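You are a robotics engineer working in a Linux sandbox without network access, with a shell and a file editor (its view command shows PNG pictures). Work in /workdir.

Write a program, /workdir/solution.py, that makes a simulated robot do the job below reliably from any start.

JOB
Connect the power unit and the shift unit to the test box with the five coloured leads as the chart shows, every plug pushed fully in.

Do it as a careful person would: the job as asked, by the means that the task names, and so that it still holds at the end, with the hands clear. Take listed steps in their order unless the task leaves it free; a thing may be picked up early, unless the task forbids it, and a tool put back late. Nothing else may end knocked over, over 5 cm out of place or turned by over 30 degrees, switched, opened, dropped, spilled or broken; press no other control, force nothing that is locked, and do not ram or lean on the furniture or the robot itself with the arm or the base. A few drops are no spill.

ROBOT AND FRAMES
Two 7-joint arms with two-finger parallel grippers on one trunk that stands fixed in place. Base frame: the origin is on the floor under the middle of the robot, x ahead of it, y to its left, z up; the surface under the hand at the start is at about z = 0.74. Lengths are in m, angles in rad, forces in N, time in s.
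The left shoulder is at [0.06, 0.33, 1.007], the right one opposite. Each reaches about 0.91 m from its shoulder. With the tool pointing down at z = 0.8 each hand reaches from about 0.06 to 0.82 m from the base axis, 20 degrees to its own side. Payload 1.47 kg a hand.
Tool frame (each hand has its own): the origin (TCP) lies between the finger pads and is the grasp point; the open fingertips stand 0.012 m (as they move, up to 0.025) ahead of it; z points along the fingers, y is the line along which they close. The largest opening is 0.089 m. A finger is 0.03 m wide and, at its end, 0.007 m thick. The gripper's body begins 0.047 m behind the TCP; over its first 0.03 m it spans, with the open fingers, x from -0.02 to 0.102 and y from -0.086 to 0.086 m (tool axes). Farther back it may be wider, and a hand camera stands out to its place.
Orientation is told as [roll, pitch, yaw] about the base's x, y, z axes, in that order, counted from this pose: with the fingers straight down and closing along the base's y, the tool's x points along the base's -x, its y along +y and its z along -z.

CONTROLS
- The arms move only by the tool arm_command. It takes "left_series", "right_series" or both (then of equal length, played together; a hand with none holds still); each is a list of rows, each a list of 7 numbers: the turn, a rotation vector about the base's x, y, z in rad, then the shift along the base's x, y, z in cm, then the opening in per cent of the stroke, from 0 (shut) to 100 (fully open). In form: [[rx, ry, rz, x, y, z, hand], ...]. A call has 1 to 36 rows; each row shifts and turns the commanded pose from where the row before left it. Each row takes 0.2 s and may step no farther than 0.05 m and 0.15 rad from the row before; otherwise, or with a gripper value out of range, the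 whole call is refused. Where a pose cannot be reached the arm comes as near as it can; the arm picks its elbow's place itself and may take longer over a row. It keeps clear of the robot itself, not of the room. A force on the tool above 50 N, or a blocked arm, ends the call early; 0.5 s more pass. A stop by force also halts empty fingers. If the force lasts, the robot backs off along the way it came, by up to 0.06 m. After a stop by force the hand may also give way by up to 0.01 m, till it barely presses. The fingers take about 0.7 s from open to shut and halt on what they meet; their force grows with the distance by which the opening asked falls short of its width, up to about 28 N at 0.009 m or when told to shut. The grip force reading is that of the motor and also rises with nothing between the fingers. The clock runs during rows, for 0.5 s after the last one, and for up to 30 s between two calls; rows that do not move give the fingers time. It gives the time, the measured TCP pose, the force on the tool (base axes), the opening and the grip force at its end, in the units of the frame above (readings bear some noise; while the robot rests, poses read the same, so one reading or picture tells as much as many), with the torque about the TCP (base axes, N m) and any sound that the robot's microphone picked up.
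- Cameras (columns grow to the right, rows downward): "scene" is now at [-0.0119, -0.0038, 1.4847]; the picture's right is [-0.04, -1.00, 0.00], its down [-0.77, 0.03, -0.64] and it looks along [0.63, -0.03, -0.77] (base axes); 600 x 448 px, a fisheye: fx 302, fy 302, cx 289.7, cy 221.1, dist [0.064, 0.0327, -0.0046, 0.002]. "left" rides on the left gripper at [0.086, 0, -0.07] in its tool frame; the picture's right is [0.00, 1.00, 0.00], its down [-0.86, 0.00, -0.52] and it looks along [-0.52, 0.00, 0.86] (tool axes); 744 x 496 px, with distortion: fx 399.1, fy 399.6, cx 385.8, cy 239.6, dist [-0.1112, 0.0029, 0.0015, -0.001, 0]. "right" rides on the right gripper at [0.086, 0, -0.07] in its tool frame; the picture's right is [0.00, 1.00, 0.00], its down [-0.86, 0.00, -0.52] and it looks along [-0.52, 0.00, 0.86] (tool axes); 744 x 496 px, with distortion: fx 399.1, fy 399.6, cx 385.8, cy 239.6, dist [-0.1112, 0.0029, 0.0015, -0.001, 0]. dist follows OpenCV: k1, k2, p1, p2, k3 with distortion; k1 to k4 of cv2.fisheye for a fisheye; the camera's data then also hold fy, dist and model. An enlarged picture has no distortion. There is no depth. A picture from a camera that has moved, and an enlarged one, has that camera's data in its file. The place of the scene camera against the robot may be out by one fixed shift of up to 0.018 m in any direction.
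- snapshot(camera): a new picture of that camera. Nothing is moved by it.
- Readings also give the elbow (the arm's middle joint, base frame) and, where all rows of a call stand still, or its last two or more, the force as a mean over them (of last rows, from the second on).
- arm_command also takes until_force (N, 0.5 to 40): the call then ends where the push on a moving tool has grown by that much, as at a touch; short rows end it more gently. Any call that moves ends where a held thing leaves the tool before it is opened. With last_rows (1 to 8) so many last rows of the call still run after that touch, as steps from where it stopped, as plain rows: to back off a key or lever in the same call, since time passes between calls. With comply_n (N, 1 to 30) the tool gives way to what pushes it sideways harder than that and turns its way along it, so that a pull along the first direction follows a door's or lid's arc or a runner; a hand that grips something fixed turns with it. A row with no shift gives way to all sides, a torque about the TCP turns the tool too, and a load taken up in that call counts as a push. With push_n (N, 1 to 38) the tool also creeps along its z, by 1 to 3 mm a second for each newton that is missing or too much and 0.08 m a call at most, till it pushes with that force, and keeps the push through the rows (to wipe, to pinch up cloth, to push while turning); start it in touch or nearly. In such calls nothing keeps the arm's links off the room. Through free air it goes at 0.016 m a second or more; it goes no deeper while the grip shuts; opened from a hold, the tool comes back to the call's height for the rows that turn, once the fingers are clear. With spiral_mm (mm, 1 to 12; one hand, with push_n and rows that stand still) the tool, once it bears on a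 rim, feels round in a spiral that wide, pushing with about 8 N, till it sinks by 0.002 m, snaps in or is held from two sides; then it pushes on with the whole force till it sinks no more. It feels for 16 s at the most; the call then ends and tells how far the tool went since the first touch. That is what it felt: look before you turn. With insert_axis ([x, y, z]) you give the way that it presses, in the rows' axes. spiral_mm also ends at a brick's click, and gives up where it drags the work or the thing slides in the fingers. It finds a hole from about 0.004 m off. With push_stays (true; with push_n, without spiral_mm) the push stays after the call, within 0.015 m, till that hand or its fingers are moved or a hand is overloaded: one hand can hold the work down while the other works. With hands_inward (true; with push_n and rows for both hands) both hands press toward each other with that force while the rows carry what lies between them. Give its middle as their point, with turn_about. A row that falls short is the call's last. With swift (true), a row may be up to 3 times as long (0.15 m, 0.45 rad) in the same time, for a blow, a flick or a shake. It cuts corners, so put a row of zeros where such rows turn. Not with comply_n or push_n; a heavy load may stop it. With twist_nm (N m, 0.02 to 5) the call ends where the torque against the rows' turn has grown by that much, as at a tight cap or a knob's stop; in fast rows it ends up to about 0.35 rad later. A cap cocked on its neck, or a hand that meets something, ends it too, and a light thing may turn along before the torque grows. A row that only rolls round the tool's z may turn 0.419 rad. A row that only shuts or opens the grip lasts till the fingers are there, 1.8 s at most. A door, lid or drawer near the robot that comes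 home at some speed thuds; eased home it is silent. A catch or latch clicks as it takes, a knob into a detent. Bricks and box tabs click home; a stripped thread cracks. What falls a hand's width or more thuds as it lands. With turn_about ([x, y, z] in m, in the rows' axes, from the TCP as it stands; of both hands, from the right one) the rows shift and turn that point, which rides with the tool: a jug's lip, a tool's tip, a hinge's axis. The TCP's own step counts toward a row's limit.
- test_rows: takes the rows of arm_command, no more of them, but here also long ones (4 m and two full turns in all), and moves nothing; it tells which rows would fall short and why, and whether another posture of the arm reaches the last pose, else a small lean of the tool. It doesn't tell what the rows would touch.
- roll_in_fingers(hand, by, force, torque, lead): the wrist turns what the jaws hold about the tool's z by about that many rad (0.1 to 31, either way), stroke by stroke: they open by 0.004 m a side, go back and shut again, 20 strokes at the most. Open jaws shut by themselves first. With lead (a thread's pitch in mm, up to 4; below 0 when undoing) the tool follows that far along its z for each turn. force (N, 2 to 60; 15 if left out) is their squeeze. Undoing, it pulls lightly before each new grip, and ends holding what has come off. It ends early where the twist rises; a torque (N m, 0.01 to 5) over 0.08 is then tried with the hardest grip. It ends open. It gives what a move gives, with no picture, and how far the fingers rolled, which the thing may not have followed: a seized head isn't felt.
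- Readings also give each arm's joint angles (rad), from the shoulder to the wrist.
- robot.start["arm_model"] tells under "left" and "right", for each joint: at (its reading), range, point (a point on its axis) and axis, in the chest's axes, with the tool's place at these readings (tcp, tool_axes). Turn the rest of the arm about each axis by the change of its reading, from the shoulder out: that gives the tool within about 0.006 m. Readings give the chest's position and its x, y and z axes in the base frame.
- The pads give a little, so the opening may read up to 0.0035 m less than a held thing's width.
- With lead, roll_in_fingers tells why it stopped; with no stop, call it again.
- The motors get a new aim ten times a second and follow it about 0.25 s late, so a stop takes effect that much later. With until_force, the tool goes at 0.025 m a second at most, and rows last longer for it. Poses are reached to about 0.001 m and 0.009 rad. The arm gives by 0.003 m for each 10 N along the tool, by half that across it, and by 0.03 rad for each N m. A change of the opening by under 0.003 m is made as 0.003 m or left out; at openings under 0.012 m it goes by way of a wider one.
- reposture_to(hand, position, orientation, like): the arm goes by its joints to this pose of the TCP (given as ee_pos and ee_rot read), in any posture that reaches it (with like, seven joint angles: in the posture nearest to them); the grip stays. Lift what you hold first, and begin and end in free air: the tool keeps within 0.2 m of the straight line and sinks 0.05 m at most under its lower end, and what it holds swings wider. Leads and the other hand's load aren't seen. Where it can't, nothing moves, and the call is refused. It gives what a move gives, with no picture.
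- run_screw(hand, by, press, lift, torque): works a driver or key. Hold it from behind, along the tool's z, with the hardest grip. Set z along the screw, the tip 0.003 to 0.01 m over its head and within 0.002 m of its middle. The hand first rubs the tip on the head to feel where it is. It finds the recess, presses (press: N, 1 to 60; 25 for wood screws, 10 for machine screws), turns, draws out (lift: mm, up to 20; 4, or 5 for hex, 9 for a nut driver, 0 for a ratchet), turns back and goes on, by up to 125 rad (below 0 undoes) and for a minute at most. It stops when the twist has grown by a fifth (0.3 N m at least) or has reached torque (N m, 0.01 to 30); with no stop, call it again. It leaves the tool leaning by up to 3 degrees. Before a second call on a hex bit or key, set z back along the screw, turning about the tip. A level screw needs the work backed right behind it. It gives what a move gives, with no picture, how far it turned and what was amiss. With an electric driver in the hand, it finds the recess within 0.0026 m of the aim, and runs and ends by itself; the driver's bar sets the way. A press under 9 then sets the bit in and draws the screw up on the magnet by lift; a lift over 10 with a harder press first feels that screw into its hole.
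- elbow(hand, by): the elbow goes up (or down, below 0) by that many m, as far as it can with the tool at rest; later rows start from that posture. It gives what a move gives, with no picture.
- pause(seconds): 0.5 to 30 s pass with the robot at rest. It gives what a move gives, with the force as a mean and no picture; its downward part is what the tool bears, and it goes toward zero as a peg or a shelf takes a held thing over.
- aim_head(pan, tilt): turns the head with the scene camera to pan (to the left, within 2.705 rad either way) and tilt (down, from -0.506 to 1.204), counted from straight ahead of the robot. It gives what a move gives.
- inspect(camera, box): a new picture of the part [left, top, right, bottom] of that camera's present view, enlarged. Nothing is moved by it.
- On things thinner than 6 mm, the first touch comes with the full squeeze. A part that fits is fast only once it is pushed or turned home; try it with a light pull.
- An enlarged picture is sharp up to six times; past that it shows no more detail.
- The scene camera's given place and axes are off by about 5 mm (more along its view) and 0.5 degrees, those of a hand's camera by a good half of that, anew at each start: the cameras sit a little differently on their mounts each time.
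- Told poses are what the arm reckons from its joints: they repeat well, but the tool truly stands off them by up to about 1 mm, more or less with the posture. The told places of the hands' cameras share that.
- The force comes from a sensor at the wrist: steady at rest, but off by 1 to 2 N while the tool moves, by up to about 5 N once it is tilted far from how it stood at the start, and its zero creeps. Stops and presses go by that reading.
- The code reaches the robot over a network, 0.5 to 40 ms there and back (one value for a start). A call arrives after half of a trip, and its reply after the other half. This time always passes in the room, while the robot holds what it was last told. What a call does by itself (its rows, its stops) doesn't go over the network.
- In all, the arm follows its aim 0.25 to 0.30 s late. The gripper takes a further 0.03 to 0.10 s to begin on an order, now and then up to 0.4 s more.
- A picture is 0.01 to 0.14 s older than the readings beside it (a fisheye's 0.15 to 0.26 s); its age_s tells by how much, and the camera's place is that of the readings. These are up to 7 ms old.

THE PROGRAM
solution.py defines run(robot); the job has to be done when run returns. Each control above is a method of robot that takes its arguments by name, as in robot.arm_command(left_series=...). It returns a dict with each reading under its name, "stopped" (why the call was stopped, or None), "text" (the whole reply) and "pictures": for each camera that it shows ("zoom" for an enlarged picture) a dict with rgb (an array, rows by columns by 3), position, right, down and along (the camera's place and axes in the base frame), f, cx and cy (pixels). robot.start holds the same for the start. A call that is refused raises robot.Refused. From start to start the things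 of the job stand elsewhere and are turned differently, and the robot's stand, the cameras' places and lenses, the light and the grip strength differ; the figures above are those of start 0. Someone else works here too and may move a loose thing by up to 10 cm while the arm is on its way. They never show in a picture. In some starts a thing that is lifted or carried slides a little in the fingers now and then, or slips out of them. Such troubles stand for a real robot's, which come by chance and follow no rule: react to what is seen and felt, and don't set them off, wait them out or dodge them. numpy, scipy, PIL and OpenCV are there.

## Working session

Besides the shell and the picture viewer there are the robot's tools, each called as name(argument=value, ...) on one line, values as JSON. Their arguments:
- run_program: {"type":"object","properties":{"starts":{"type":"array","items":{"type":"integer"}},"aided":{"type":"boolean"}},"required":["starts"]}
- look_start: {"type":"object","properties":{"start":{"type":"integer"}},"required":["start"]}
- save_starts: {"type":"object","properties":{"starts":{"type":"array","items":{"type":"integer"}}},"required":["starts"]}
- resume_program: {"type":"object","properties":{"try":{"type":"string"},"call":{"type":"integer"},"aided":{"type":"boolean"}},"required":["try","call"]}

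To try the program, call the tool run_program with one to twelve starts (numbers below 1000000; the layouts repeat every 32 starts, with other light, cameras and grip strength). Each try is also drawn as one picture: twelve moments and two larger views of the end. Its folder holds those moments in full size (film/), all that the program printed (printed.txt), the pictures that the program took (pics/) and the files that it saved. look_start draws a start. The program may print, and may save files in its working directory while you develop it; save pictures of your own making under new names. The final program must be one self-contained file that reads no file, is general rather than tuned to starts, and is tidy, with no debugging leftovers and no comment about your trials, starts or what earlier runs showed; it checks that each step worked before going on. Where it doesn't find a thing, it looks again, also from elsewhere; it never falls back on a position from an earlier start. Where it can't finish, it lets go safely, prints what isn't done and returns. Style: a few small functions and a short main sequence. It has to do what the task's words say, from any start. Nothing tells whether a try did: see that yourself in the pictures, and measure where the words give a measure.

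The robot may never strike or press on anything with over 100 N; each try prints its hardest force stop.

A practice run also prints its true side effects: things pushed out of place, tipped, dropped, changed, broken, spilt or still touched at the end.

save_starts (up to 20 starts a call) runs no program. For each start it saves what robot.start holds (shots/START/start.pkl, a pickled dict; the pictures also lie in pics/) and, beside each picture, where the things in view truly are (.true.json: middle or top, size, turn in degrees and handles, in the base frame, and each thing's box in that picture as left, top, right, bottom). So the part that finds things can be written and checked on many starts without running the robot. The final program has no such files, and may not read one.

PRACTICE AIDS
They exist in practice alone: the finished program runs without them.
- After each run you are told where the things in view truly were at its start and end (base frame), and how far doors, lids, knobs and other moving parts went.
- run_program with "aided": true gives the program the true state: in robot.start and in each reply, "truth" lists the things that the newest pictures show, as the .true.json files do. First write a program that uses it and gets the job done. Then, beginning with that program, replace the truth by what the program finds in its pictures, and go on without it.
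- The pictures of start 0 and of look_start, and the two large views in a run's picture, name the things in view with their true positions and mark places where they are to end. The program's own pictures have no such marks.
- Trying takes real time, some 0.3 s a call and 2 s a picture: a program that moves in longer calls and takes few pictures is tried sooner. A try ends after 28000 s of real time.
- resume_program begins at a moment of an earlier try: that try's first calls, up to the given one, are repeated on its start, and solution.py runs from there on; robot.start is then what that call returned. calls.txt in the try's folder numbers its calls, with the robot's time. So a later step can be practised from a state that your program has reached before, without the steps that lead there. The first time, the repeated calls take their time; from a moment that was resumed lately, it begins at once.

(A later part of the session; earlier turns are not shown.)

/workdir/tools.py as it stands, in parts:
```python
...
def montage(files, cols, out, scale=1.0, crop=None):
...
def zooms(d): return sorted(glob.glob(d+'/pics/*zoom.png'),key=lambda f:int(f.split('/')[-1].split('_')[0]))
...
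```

run_program(starts=[311,320,323,327,330])

```text
start 311: the program ran to its end; ended at 710 s after 376 calls; force stops 1, the hardest at 50 N; side effects: none; picture: runs/051_start311/film.png
truly, at the start (base frame, m): red lead middle [0.247, 0.278, 0.743]; red plug middle [0.334, 0.365, 0.747], turned -58.0 degrees; red plug middle [0.364, 0.318, 0.747], turned -58.0 degrees; yellow lead middle [0.307, 0.216, 0.744]; yellow plug middle [0.423, 0.253, 0.747], turned -84.0 degrees; yellow plug middle [0.428, 0.211, 0.747], turned -81.0 degrees; blue lead middle [0.278, 0.156, 0.744]; blue plug middle [0.383, 0.088, 0.747], turned -111.0 degrees; blue plug middle [0.395, 0.136, 0.747], turned -115.0 degrees; white lead middle [0.261, 0.028, 0.743]; white plug middle [0.374, -0.021, 0.747], turned -100.0 degrees; white plug middle [0.384, 0.034, 0.747], turned -100.0 degrees; black lead middle [0.307, -0.1, 0.743]; black plug middle [0.423, -0.141, 0.747], turned -96.0 degrees; black plug middle [0.429, -0.085, 0.747], turned -96.0 degrees
truly, at the end (base frame, m): red lead middle [0.359, 0.253, 0.764]; red plug middle [0.463, 0.363, 0.782], turned -89.0 degrees; red plug middle [0.463, 0.145, 0.783], turned -90.0 degrees; yellow lead middle [0.383, 0.194, 0.764]; yellow plug middle [0.462, 0.306, 0.782], turned -86.0 degrees; yellow plug middle [0.463, 0.19, 0.782], turned -90.0 degrees; blue lead middle [0.358, 0.019, 0.769]; blue plug middle [0.463, -0.094, 0.782], turned -91.0 degrees; blue plug middle [0.463, 0.101, 0.782], turned -91.0 degrees; white lead middle [0.364, -0.07, 0.769]; white plug middle [0.463, -0.194, 0.782], turned -91.0 degrees; white plug middle [0.463, 0.055, 0.782], turned -89.0 degrees; black lead middle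 [0.35, -0.068, 0.762]; black plug middle [0.463, -0.145, 0.782], turned -90.0 degrees; black plug middle [0.463, 0.01, 0.782], turned -89.0 degrees
All five leads are connected.

start 320: the program ran to its end; ended at 426 s after 257 calls; force stops 0; side effects: none; picture: runs/051_start320/film.png
truly, at the start (base frame, m): red lead middle [0.301, 0.169, 0.743]; red plug middle [0.395, 0.248, 0.747], turned -63.0 degrees; red plug middle [0.42, 0.198, 0.747], turned -63.0 degrees; yellow lead middle [0.288, 0.06, 0.743]; yellow plug middle [0.387, 0.133, 0.747], turned -66.0 degrees; yellow plug middle [0.407, 0.082, 0.747], turned -68.0 degrees; blue lead middle [0.29, 0.006, 0.745]; blue plug middle [0.397, -0.049, 0.747], turned -101.0 degrees; blue plug middle [0.416, 0.003, 0.747], turned -104.0 degrees; white lead middle [0.287, -0.145, 0.743]; white plug middle [0.409, -0.159, 0.747], turned -83.0 degrees; white plug middle [0.402, -0.103, 0.747], turned -83.0 degrees; black lead middle [0.271, -0.28, 0.743]; black plug middle [0.394, -0.271, 0.747], turned -73.0 degrees; black plug middle [0.377, -0.218, 0.747], turned -73.0 degrees
truly, at the end (base frame, m): red lead middle [0.358, 0.154, 0.767]; red plug middle [0.463, 0.263, 0.782], turned -90.0 degrees; red plug middle [0.463, 0.045, 0.782], turned -90.0 degrees; yellow lead middle [0.348, 0.147, 0.762]; yellow plug middle [0.463, 0.207, 0.782], turned -90.0 degrees; yellow plug middle [0.463, 0.09, 0.782], turned -90.0 degrees; blue lead middle [0.355, -0.097, 0.762]; blue plug middle [0.463, -0.195, 0.782], turned -91.0 degrees; blue plug middle [0.463, 0.0, 0.782], turned -89.0 degrees; white lead middle [0.365, -0.17, 0.768]; white plug middle [0.463, -0.295, 0.782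], turned -90.0 degrees; white plug middle [0.463, -0.045, 0.782], turned -89.0 degrees; black lead middle [0.35, -0.169, 0.763]; black plug middle [0.463, -0.245, 0.782], turned -90.0 degrees; black plug middle [0.463, -0.09, 0.782], turned -90.0 degrees
All five leads are connected.

start 323: the program ran to its end; ended at 507 s after 267 calls; force stops 0; side effects: none; picture: runs/051_start323/film.png
truly, at the start (base frame, m): red lead middle [0.353, 0.226, 0.743]; red plug middle [0.474, 0.243, 0.747], turned -95.0 degrees; red plug middle [0.469, 0.187, 0.747], turned -95.0 degrees; yellow lead middle [0.349, 0.07, 0.743]; yellow plug middle [0.469, 0.097, 0.747], turned -91.0 degrees; yellow plug middle [0.468, 0.041, 0.747], turned -91.0 degrees; blue lead middle [0.324, -0.047, 0.743]; blue plug middle [0.446, -0.057, 0.747], turned -82.0 degrees; blue plug middle [0.438, -0.002, 0.747], turned -82.0 degrees; white lead middle [0.33, -0.183, 0.743]; white plug middle [0.453, -0.184, 0.747], turned -77.0 degrees; white plug middle [0.44, -0.129, 0.747], turned -77.0 degrees; black lead middle [0.392, -0.355, 0.743]; black plug middle [0.506, -0.307, 0.747], turned -54.0 degrees; black plug middle [0.473, -0.262, 0.747], turned -54.0 degrees
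truly, at the end (base frame, m): red lead middle [0.407, 0.104, 0.768]; red plug middle [0.513, 0.213, 0.782], turned -89.0 degrees; red plug middle [0.513, -0.004, 0.782], turned -91.0 degrees; yellow lead middle [0.398, 0.1, 0.762]; yellow plug middle [0.513, 0.157, 0.782], turned -90.0 degrees; yellow plug middle [0.513, 0.04, 0.782], turned -90.0 degrees; blue lead middle [0.404, -0.148, 0.768]; blue plug middle [0.513, -0.245, 0.782], turned -90.0 degrees; blue plug middle [0.513, -0.05, 0.782], turned -90.0 degrees; white lead middle [0.414, -0.22, 0.769]; white plug middle [0.513, -0.344, 0.782], turned -90.0 degrees; white plug middle [0.513, -0.095, 0.782], turned -89.0 degrees; black lead middle [0.4, -0.218, 0.762]; black plug middle [0.513, -0.295, 0.782], turned -90.0 degrees; black plug middle [0.513, -0.14, 0.782], turned -89.0 degrees
All five leads are connected.

start 327: the program ran to its end; ended at 546 s after 301 calls; force stops 0; side effects: none; picture: runs/051_start327/film.png
truly, at the start (base frame, m): red lead middle [0.256, 0.202, 0.744]; red plug middle [0.367, 0.261, 0.747], turned -72.0 degrees; red plug middle [0.367, 0.232, 0.747], turned -59.0 degrees; yellow lead middle [0.298, 0.14, 0.745]; yellow plug middle [0.42, 0.14, 0.747], turned -99.0 degrees; yellow plug middle [0.407, 0.088, 0.747], turned -106.0 degrees; blue lead middle [0.294, -0.002, 0.743]; blue plug middle [0.412, -0.038, 0.747], turned -94.0 degrees; blue plug middle [0.415, 0.018, 0.747], turned -94.0 degrees; white lead middle [0.276, -0.152, 0.743]; white plug middle [0.399, -0.149, 0.747], turned -75.0 degrees; white plug middle [0.385, -0.095, 0.747], turned -75.0 degrees; black lead middle [0.257, -0.28, 0.743]; black plug middle [0.377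, -0.254, 0.747], turned -65.0 degrees; black plug middle [0.353, -0.204, 0.747], turned -65.0 degrees
truly, at the end (base frame, m): red lead middle [0.358, 0.154, 0.766]; red plug middle [0.463, 0.263, 0.782], turned -89.0 degrees; red plug middle [0.463, 0.045, 0.782], turned -91.0 degrees; yellow lead middle [0.348, 0.15, 0.762]; yellow plug middle [0.463, 0.207, 0.782], turned -90.0 degrees; yellow plug middle [0.463, 0.09, 0.782], turned -90.0 degrees; blue lead middle [0.355, -0.097, 0.762]; blue plug middle [0.463, -0.194, 0.782], turned -91.0 degrees; blue plug middle [0.463, 0.0, 0.782], turned -89.0 degrees; white lead middle [0.365, -0.17, 0.768]; white plug middle [0.463, -0.295, 0.782], turned -91.0 degrees; white plug middle [0.463, -0.045, 0.782], turned -90.0 degrees; black lead middle [0.35, -0.169, 0.763]; black plug middle [0.463, -0.245, 0.782], turned -90.0 degrees; black plug middle [0.463, -0.09, 0.782], turned -89.0 degrees
All five leads are connected.

start 330: the program ran to its end; ended at 471 s after 277 calls; force stops 0; side effects: none; picture: runs/051_start330/film.png
truly, at the start (base frame, m): red lead middle [0.244, 0.254, 0.743]; red plug middle [0.365, 0.235, 0.747], turned -112.0 degrees; red plug middle [0.344, 0.183, 0.747], turned -112.0 degrees; yellow lead middle [0.297, 0.098, 0.743]; yellow plug middle [0.413, 0.137, 0.747], turned -85.0 degrees; yellow plug middle [0.418, 0.081, 0.747], turned -85.0 degrees; blue lead middle [0.295, -0.028, 0.743]; blue plug middle [0.418, -0.031, 0.747], turned -78.0 degrees; blue plug middle [0.406, 0.023, 0.747], turned -78.0 degrees; white lead middle [0.293, -0.105, 0.743]; white plug middle [0.412, -0.133, 0.747], turned -91.0 degrees; white plug middle [0.413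, -0.077, 0.747], turned -91.0 degrees; black lead middle [0.302, -0.309, 0.743]; black plug middle [0.417, -0.265, 0.747], turned -56.0 degrees; black plug middle [0.385, -0.218, 0.747], turned -56.0 degrees
truly, at the end (base frame, m): red lead middle [0.358, 0.154, 0.766]; red plug middle [0.463, 0.263, 0.782], turned -90.0 degrees; red plug middle [0.463, 0.045, 0.782], turned -90.0 degrees; yellow lead middle [0.348, 0.149, 0.762]; yellow plug middle [0.463, 0.207, 0.782], turned -90.0 degrees; yellow plug middle [0.463, 0.09, 0.782], turned -90.0 degrees; blue lead middle [0.355, -0.098, 0.762]; blue plug middle [0.463, -0.195, 0.782], turned -91.0 degrees; blue plug middle [0.463, 0.0, 0.782], turned -89.0 degrees; white lead middle [0.365, -0.171, 0.768]; white plug middle [0.463, -0.295, 0.782], turned -91.0 degrees; white plug middle [0.463, -0.045, 0.782], turned -89.0 degrees; black lead middle [0.35, -0.167, 0.763]; black plug middle [0.463, -0.245, 0.782], turned -90.0 degrees; black plug middle [0.463, -0.09, 0.782], turned -89.0 degrees
All five leads are connected.
```

run_program(starts=[332,336,339,346,349])

```text
start 332: the program ran to its end; ended at 489 s after 279 calls; force stops 0; side effects: none; picture: runs/052_start332/film.png
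truly, at the start (base frame, m): red lead middle [0.332, 0.27, 0.743]; red plug middle [0.436, 0.336, 0.747], turned -71.0 degrees; red plug middle [0.454, 0.283, 0.747], turned -71.0 degrees; yellow lead middle [0.348, 0.111, 0.743]; yellow plug middle [0.447, 0.184, 0.747], turned -67.0 degrees; yellow plug middle [0.468, 0.132, 0.747], turned -67.0 degrees; blue lead middle [0.312, 0.056, 0.745]; blue plug middle [0.434, 0.018, 0.747], turned -94.0 degrees; blue plug middle [0.428, 0.08, 0.747], turned -96.0 degrees; white lead middle [0.341, -0.106, 0.743]; white plug middle [0.464, -0.116, 0.747], turned -82.0 degrees; white plug middle [0.455, -0.061, 0.747], turned -82.0 degrees; black lead middle [0.359, -0.23, 0.743]; black plug middle [0.482, -0.222, 0.747], turned -73.0 degrees; black plug middle [0.466, -0.168, 0.747], turned -73.0 degrees
truly, at the end (base frame, m): red lead middle [0.407, 0.204, 0.768]; red plug middle [0.513, 0.313, 0.782], turned -89.0 degrees; red plug middle [0.513, 0.095, 0.782], turned -91.0 degrees; yellow lead middle [0.398, 0.197, 0.762]; yellow plug middle [0.513, 0.257, 0.782], turned -90.0 degrees; yellow plug middle [0.513, 0.14, 0.782], turned -90.0 degrees; blue lead middle [0.405, -0.062, 0.768]; blue plug middle [0.512, -0.145, 0.783], turned -90.0 degrees; blue plug middle [0.513, 0.049, 0.782], turned -88.0 degrees; white lead middle [0.415, -0.119, 0.77]; white plug middle [0.513, -0.245, 0.782], turned -91.0 degrees; white plug middle [0.513, 0.005, 0.782], turned -90.0 degrees; black lead middle [0.4, -0.119, 0.762]; black plug middle [0.513, -0.195, 0.782], turned -90.0 degrees; black plug middle [0.513, -0.04, 0.782], turned -89.0 degrees
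All five leads are connected.

start 336: the program ran to its end; ended at 472 s after 268 calls; force stops 0; side effects: none; picture: runs/052_start336/film.png
truly, at the start (base frame, m): red lead middle [0.332, 0.187, 0.743]; red plug middle [0.454, 0.174, 0.747], turned -109.0 degrees; red plug middle [0.436, 0.121, 0.747], turned -109.0 degrees; yellow lead middle [0.293, 0.021, 0.743]; yellow plug middle [0.412, 0.049, 0.747], turned -90.0 degrees; yellow plug middle [0.412, -0.007, 0.747], turned -90.0 degrees; blue lead middle [0.261, -0.108, 0.743]; blue plug middle [0.375, -0.154, 0.747], turned -99.0 degrees; blue plug middle [0.383, -0.099, 0.747], turned -99.0 degrees; white lead middle [0.304, -0.218, 0.743]; white plug middle [0.424, -0.248, 0.747], turned -91.0 degrees; white plug middle [0.424, -0.192, 0.747], turned -91.0 degrees; black lead middle [0.328, -0.43, 0.743]; black plug middle [0.442, -0.386, 0.747], turned -55.0 degrees; black plug middle [0.411, -0.34, 0.747], turned -55.0 degrees
truly, at the end (base frame, m): red lead middle [0.358, 0.054, 0.768]; red plug middle [0.463, 0.163, 0.782], turned -90.0 degrees; red plug middle [0.463, -0.055, 0.782], turned -91.0 degrees; yellow lead middle [0.348, 0.05, 0.763]; yellow plug middle [0.463, 0.107, 0.782], turned -90.0 degrees; yellow plug middle [0.463, -0.01, 0.782], turned -90.0 degrees; blue lead middle [0.355, -0.197, 0.762]; blue plug middle [0.463, -0.295, 0.782], turned -90.0 degrees; blue plug middle [0.463, -0.1, 0.782], turned -89.0 degrees; white lead middle [0.365, -0.27, 0.768]; white plug middle [0.463, -0.395, 0.782], turned -90.0 degrees; white plug middle [0.463, -0.145, 0.782], turned -90.0 degrees; black lead middle [0.35, -0.268, 0.763]; black plug middle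 [0.463, -0.345, 0.782], turned -90.0 degrees; black plug middle [0.463, -0.19, 0.782], turned -90.0 degrees
All five leads are connected.

start 339: the program ran to its end; ended at 473 s after 270 calls; force stops 0; side effects: none; picture: runs/052_start339/film.png
truly, at the start (base frame, m): red lead middle [0.258, 0.302, 0.743]; red plug middle [0.38, 0.284, 0.747], turned -112.0 degrees; red plug middle [0.359, 0.232, 0.747], turned -112.0 degrees; yellow lead middle [0.331, 0.21, 0.743]; yellow plug middle [0.451, 0.224, 0.747], turned -123.0 degrees; yellow plug middle [0.421, 0.177, 0.747], turned -123.0 degrees; blue lead middle [0.311, -0.039, 0.744]; blue plug middle [0.427, 0.008, 0.747], turned -58.0 degrees; blue plug middle [0.39, 0.054, 0.747], turned -54.0 degrees; white lead middle [0.284, -0.071, 0.744]; white plug middle [0.396, -0.117, 0.747], turned -101.0 degrees; white plug middle [0.408, -0.064, 0.748], turned -98.0 degrees; black lead middle [0.248, -0.14, 0.743]; black plug middle [0.335, -0.227, 0.747], turned -122.0 degrees; black plug middle [0.365, -0.18, 0.747], turned -122.0 degrees
truly, at the end (base frame, m): red lead middle [0.358, 0.154, 0.766]; red plug middle [0.463, 0.263, 0.782], turned -90.0 degrees; red plug middle [0.463, 0.045, 0.782], turned -90.0 degrees; yellow lead middle [0.364, 0.118, 0.763]; yellow plug middle [0.463, 0.207, 0.782], turned -90.0 degrees; yellow plug middle [0.463, 0.09, 0.782], turned -91.0 degrees; blue lead middle [0.364, -0.105, 0.772]; blue plug middle [0.463, -0.195, 0.782], turned -90.0 degrees; blue plug middle [0.463, 0.0, 0.782], turned -90.0 degrees; white lead middle [0.372, -0.174, 0.769]; white plug middle [0.463, -0.295, 0.782], turned -91.0 degrees; white plug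 middle [0.463, -0.045, 0.782], turned -89.0 degrees; black lead middle [0.351, -0.168, 0.76]; black plug middle [0.463, -0.244, 0.782], turned -91.0 degrees; black plug middle [0.463, -0.09, 0.782], turned -89.0 degrees
All five leads are connected.

start 346: the program ran to its end; ended at 840 s after 451 calls; force stops 0; side effects: none; picture: runs/052_start346/film.png
truly, at the start (base frame, m): red lead middle [0.358, 0.301, 0.743]; red plug middle [0.472, 0.255, 0.747], turned -125.0 degrees; red plug middle [0.44, 0.209, 0.747], turned -125.0 degrees; yellow lead middle [0.296, 0.012, 0.744]; yellow plug middle [0.396, 0.083, 0.747], turned -67.0 degrees; yellow plug middle [0.417, 0.032, 0.747], turned -68.0 degrees; blue lead middle [0.359, -0.006, 0.747]; blue plug middle [0.448, -0.074, 0.747], turned -118.0 degrees; blue plug middle [0.474, -0.025, 0.747], turned -118.0 degrees; white lead middle [0.316, -0.162, 0.743]; white plug middle [0.432, -0.205, 0.747], turned -97.0 degrees; white plug middle [0.439, -0.149, 0.747], turned -97.0 degrees; black lead middle [0.372, -0.25, 0.743]; black plug middle [0.471, -0.322, 0.747], turned -113.0 degrees; black plug middle [0.493, -0.271, 0.747], turned -113.0 degrees
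truly, at the end (base frame, m): red lead middle [0.408, 0.104, 0.765]; red plug middle [0.513, 0.213, 0.782], turned -89.0 degrees; red plug middle [0.513, -0.004, 0.782], turned -91.0 degrees; yellow lead middle [0.399, 0.091, 0.762]; yellow plug middle [0.513, 0.157, 0.782], turned -90.0 degrees; yellow plug middle [0.513, 0.04, 0.782], turned -90.0 degrees; blue lead middle [0.432, -0.122, 0.772]; blue plug middle [0.512, -0.244, 0.782], turned -94.0 degrees; blue plug middle [0.513, -0.05, 0.782], turned -90.0 degrees; white lead middle [0.419, -0.22, 0.769]; white plug middle [0.513, -0.344, 0.782], turned -91.0 degrees; white plug middle [0.513, -0.094, 0.782], turned -91.0 degrees; black lead middle [0.401, -0.219, 0.76]; black plug middle [0.513, -0.295, 0.782], turned -91.0 degrees; black plug middle [0.513, -0.14, 0.782], turned -89.0 degrees
All five leads are connected.

start 349: the program ran to its end; ended at 478 s after 271 calls; force stops 0; side effects: none; picture: runs/052_start349/film.png
truly, at the start (base frame, m): red lead middle [0.275, 0.224, 0.745]; red plug middle [0.382, 0.276, 0.747], turned -78.0 degrees; red plug middle [0.4, 0.232, 0.747], turned -76.0 degrees; yellow lead middle [0.384, 0.302, 0.745]; yellow plug middle [0.502, 0.333, 0.747], turned -91.0 degrees; yellow plug middle [0.501, 0.277, 0.747], turned -91.0 degrees; blue lead middle [0.317, 0.176, 0.743]; blue plug middle [0.421, 0.109, 0.747], turned -110.0 degrees; blue plug middle [0.44, 0.161, 0.747], turned -110.0 degrees; white lead middle [0.368, -0.075, 0.744]; white plug middle [0.49, -0.056, 0.748], turned -64.0 degrees; white plug middle [0.465, 0.003, 0.747], turned -70.0 degrees; black lead middle [0.378, -0.103, 0.745]; black plug middle [0.471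, -0.189, 0.747], turned -118.0 degrees; black plug middle [0.497, -0.127, 0.747], turned -121.0 degrees
truly, at the end (base frame, m): red lead middle [0.408, 0.254, 0.765]; red plug middle [0.513, 0.363, 0.782], turned -90.0 degrees; red plug middle [0.513, 0.145, 0.782], turned -90.0 degrees; yellow lead middle [0.398, 0.244, 0.763]; yellow plug middle [0.513, 0.307, 0.782], turned -90.0 degrees; yellow plug middle [0.513, 0.19, 0.782], turned -90.0 degrees; blue lead middle [0.404, 0.003, 0.767]; blue plug middle [0.513, -0.095, 0.782], turned -90.0 degrees; blue plug middle [0.513, 0.1, 0.782], turned -90.0 degrees; white lead middle [0.415, -0.07, 0.767]; white plug middle [0.513, -0.195, 0.782], turned -90.0 degrees; white plug middle [0.513, 0.055, 0.782], turned -89.0 degrees; black lead middle [0.4, -0.069, 0.762]; black plug middle [0.513, -0.145, 0.782], turned -90.0 degrees; black plug middle [0.513, 0.01, 0.782], turned -90.0 degrees
All five leads are connected.
```

```bash
cd /workdir; cmp solution.py final_c.py && echo same
```

```text
same
```

```bash
cd /workdir && cmp solution.py final_c.py && cmp solution.py runs/052_start349/solution.py && cmp solution.py runs/051_start311/solution.py && echo "solution.py is the validated file"; grep -c -E 'DEBUG|truth|pickle|open\(' solution.py; for d in runs/051_* runs/052_*; do echo "$d: $(cat $d/printed.txt)"; done; cat > /tmp/v.py <<'E'
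from tools import *
ims=[cv2.imread(f)[::-1,::-1] for d in ('051_start311','052_start346') for f in zooms('runs/'+d)[-2:]]
montage(ims,2,'view/a.png')
E
PYTHONPATH=.:$PYTHONPATH python3 /tmp/v.py
```

```text
solution.py is the validated file
0
runs/051_start311: All five leads are connected.
runs/051_start320: All five leads are connected.
runs/051_start323: All five leads are connected.
runs/051_start327: All five leads are connected.
runs/051_start330: All five leads are connected.
runs/052_start332: All five leads are connected.
runs/052_start336: All five leads are connected.
runs/052_start339: All five leads are connected.
runs/052_start346: All five leads are connected.
runs/052_start349: All five leads are connected.
```

View /workdir/view/a.png

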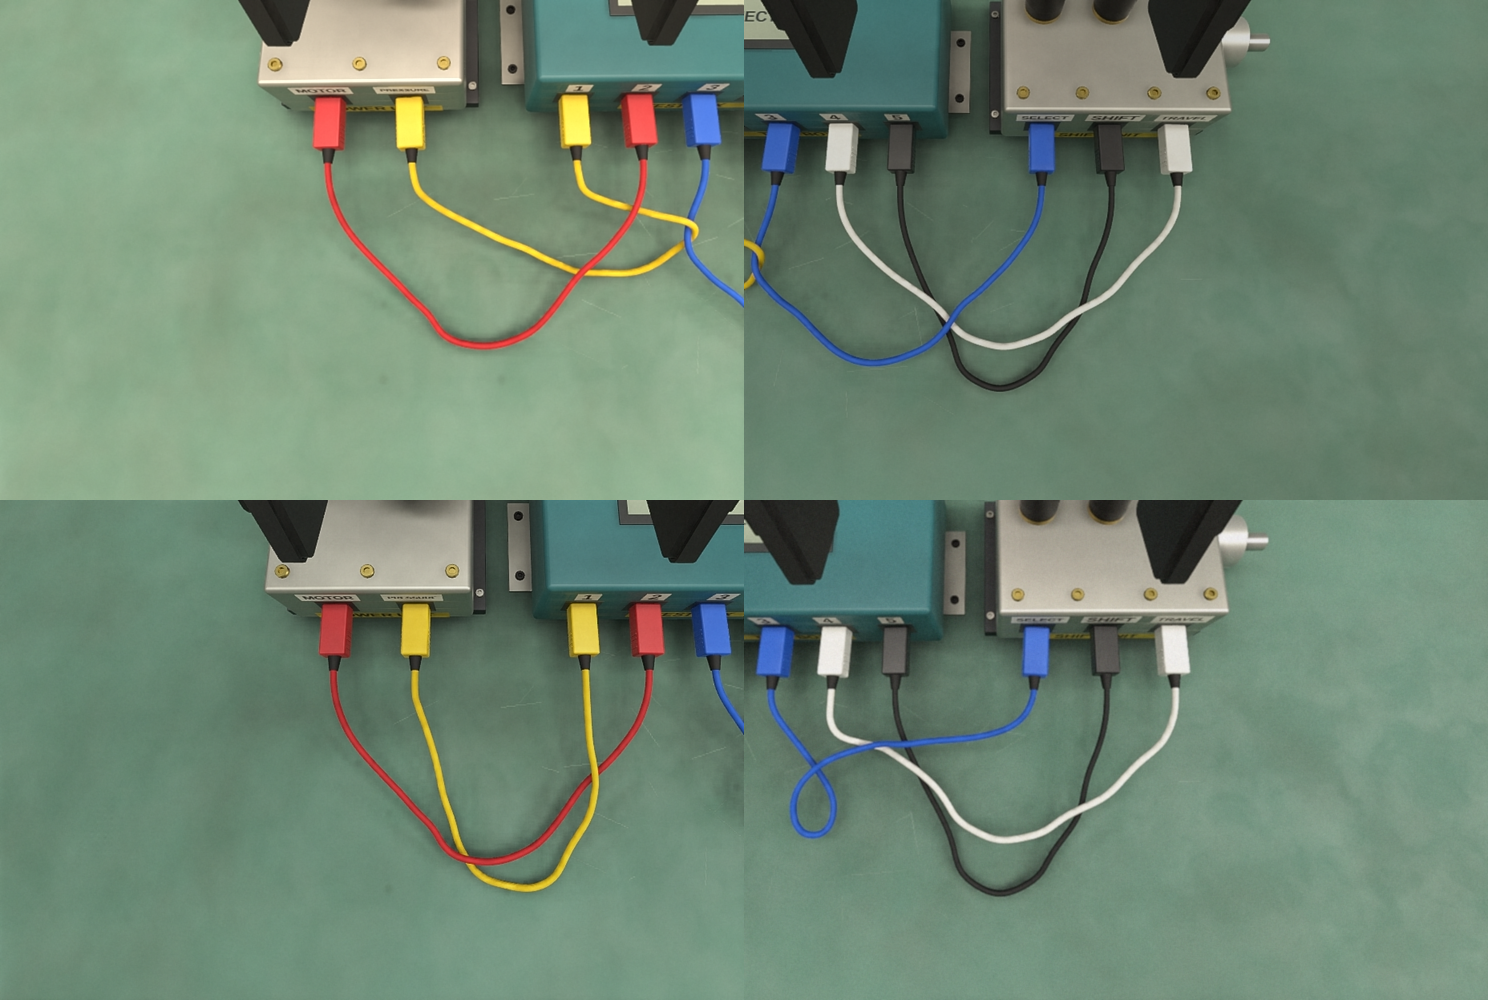

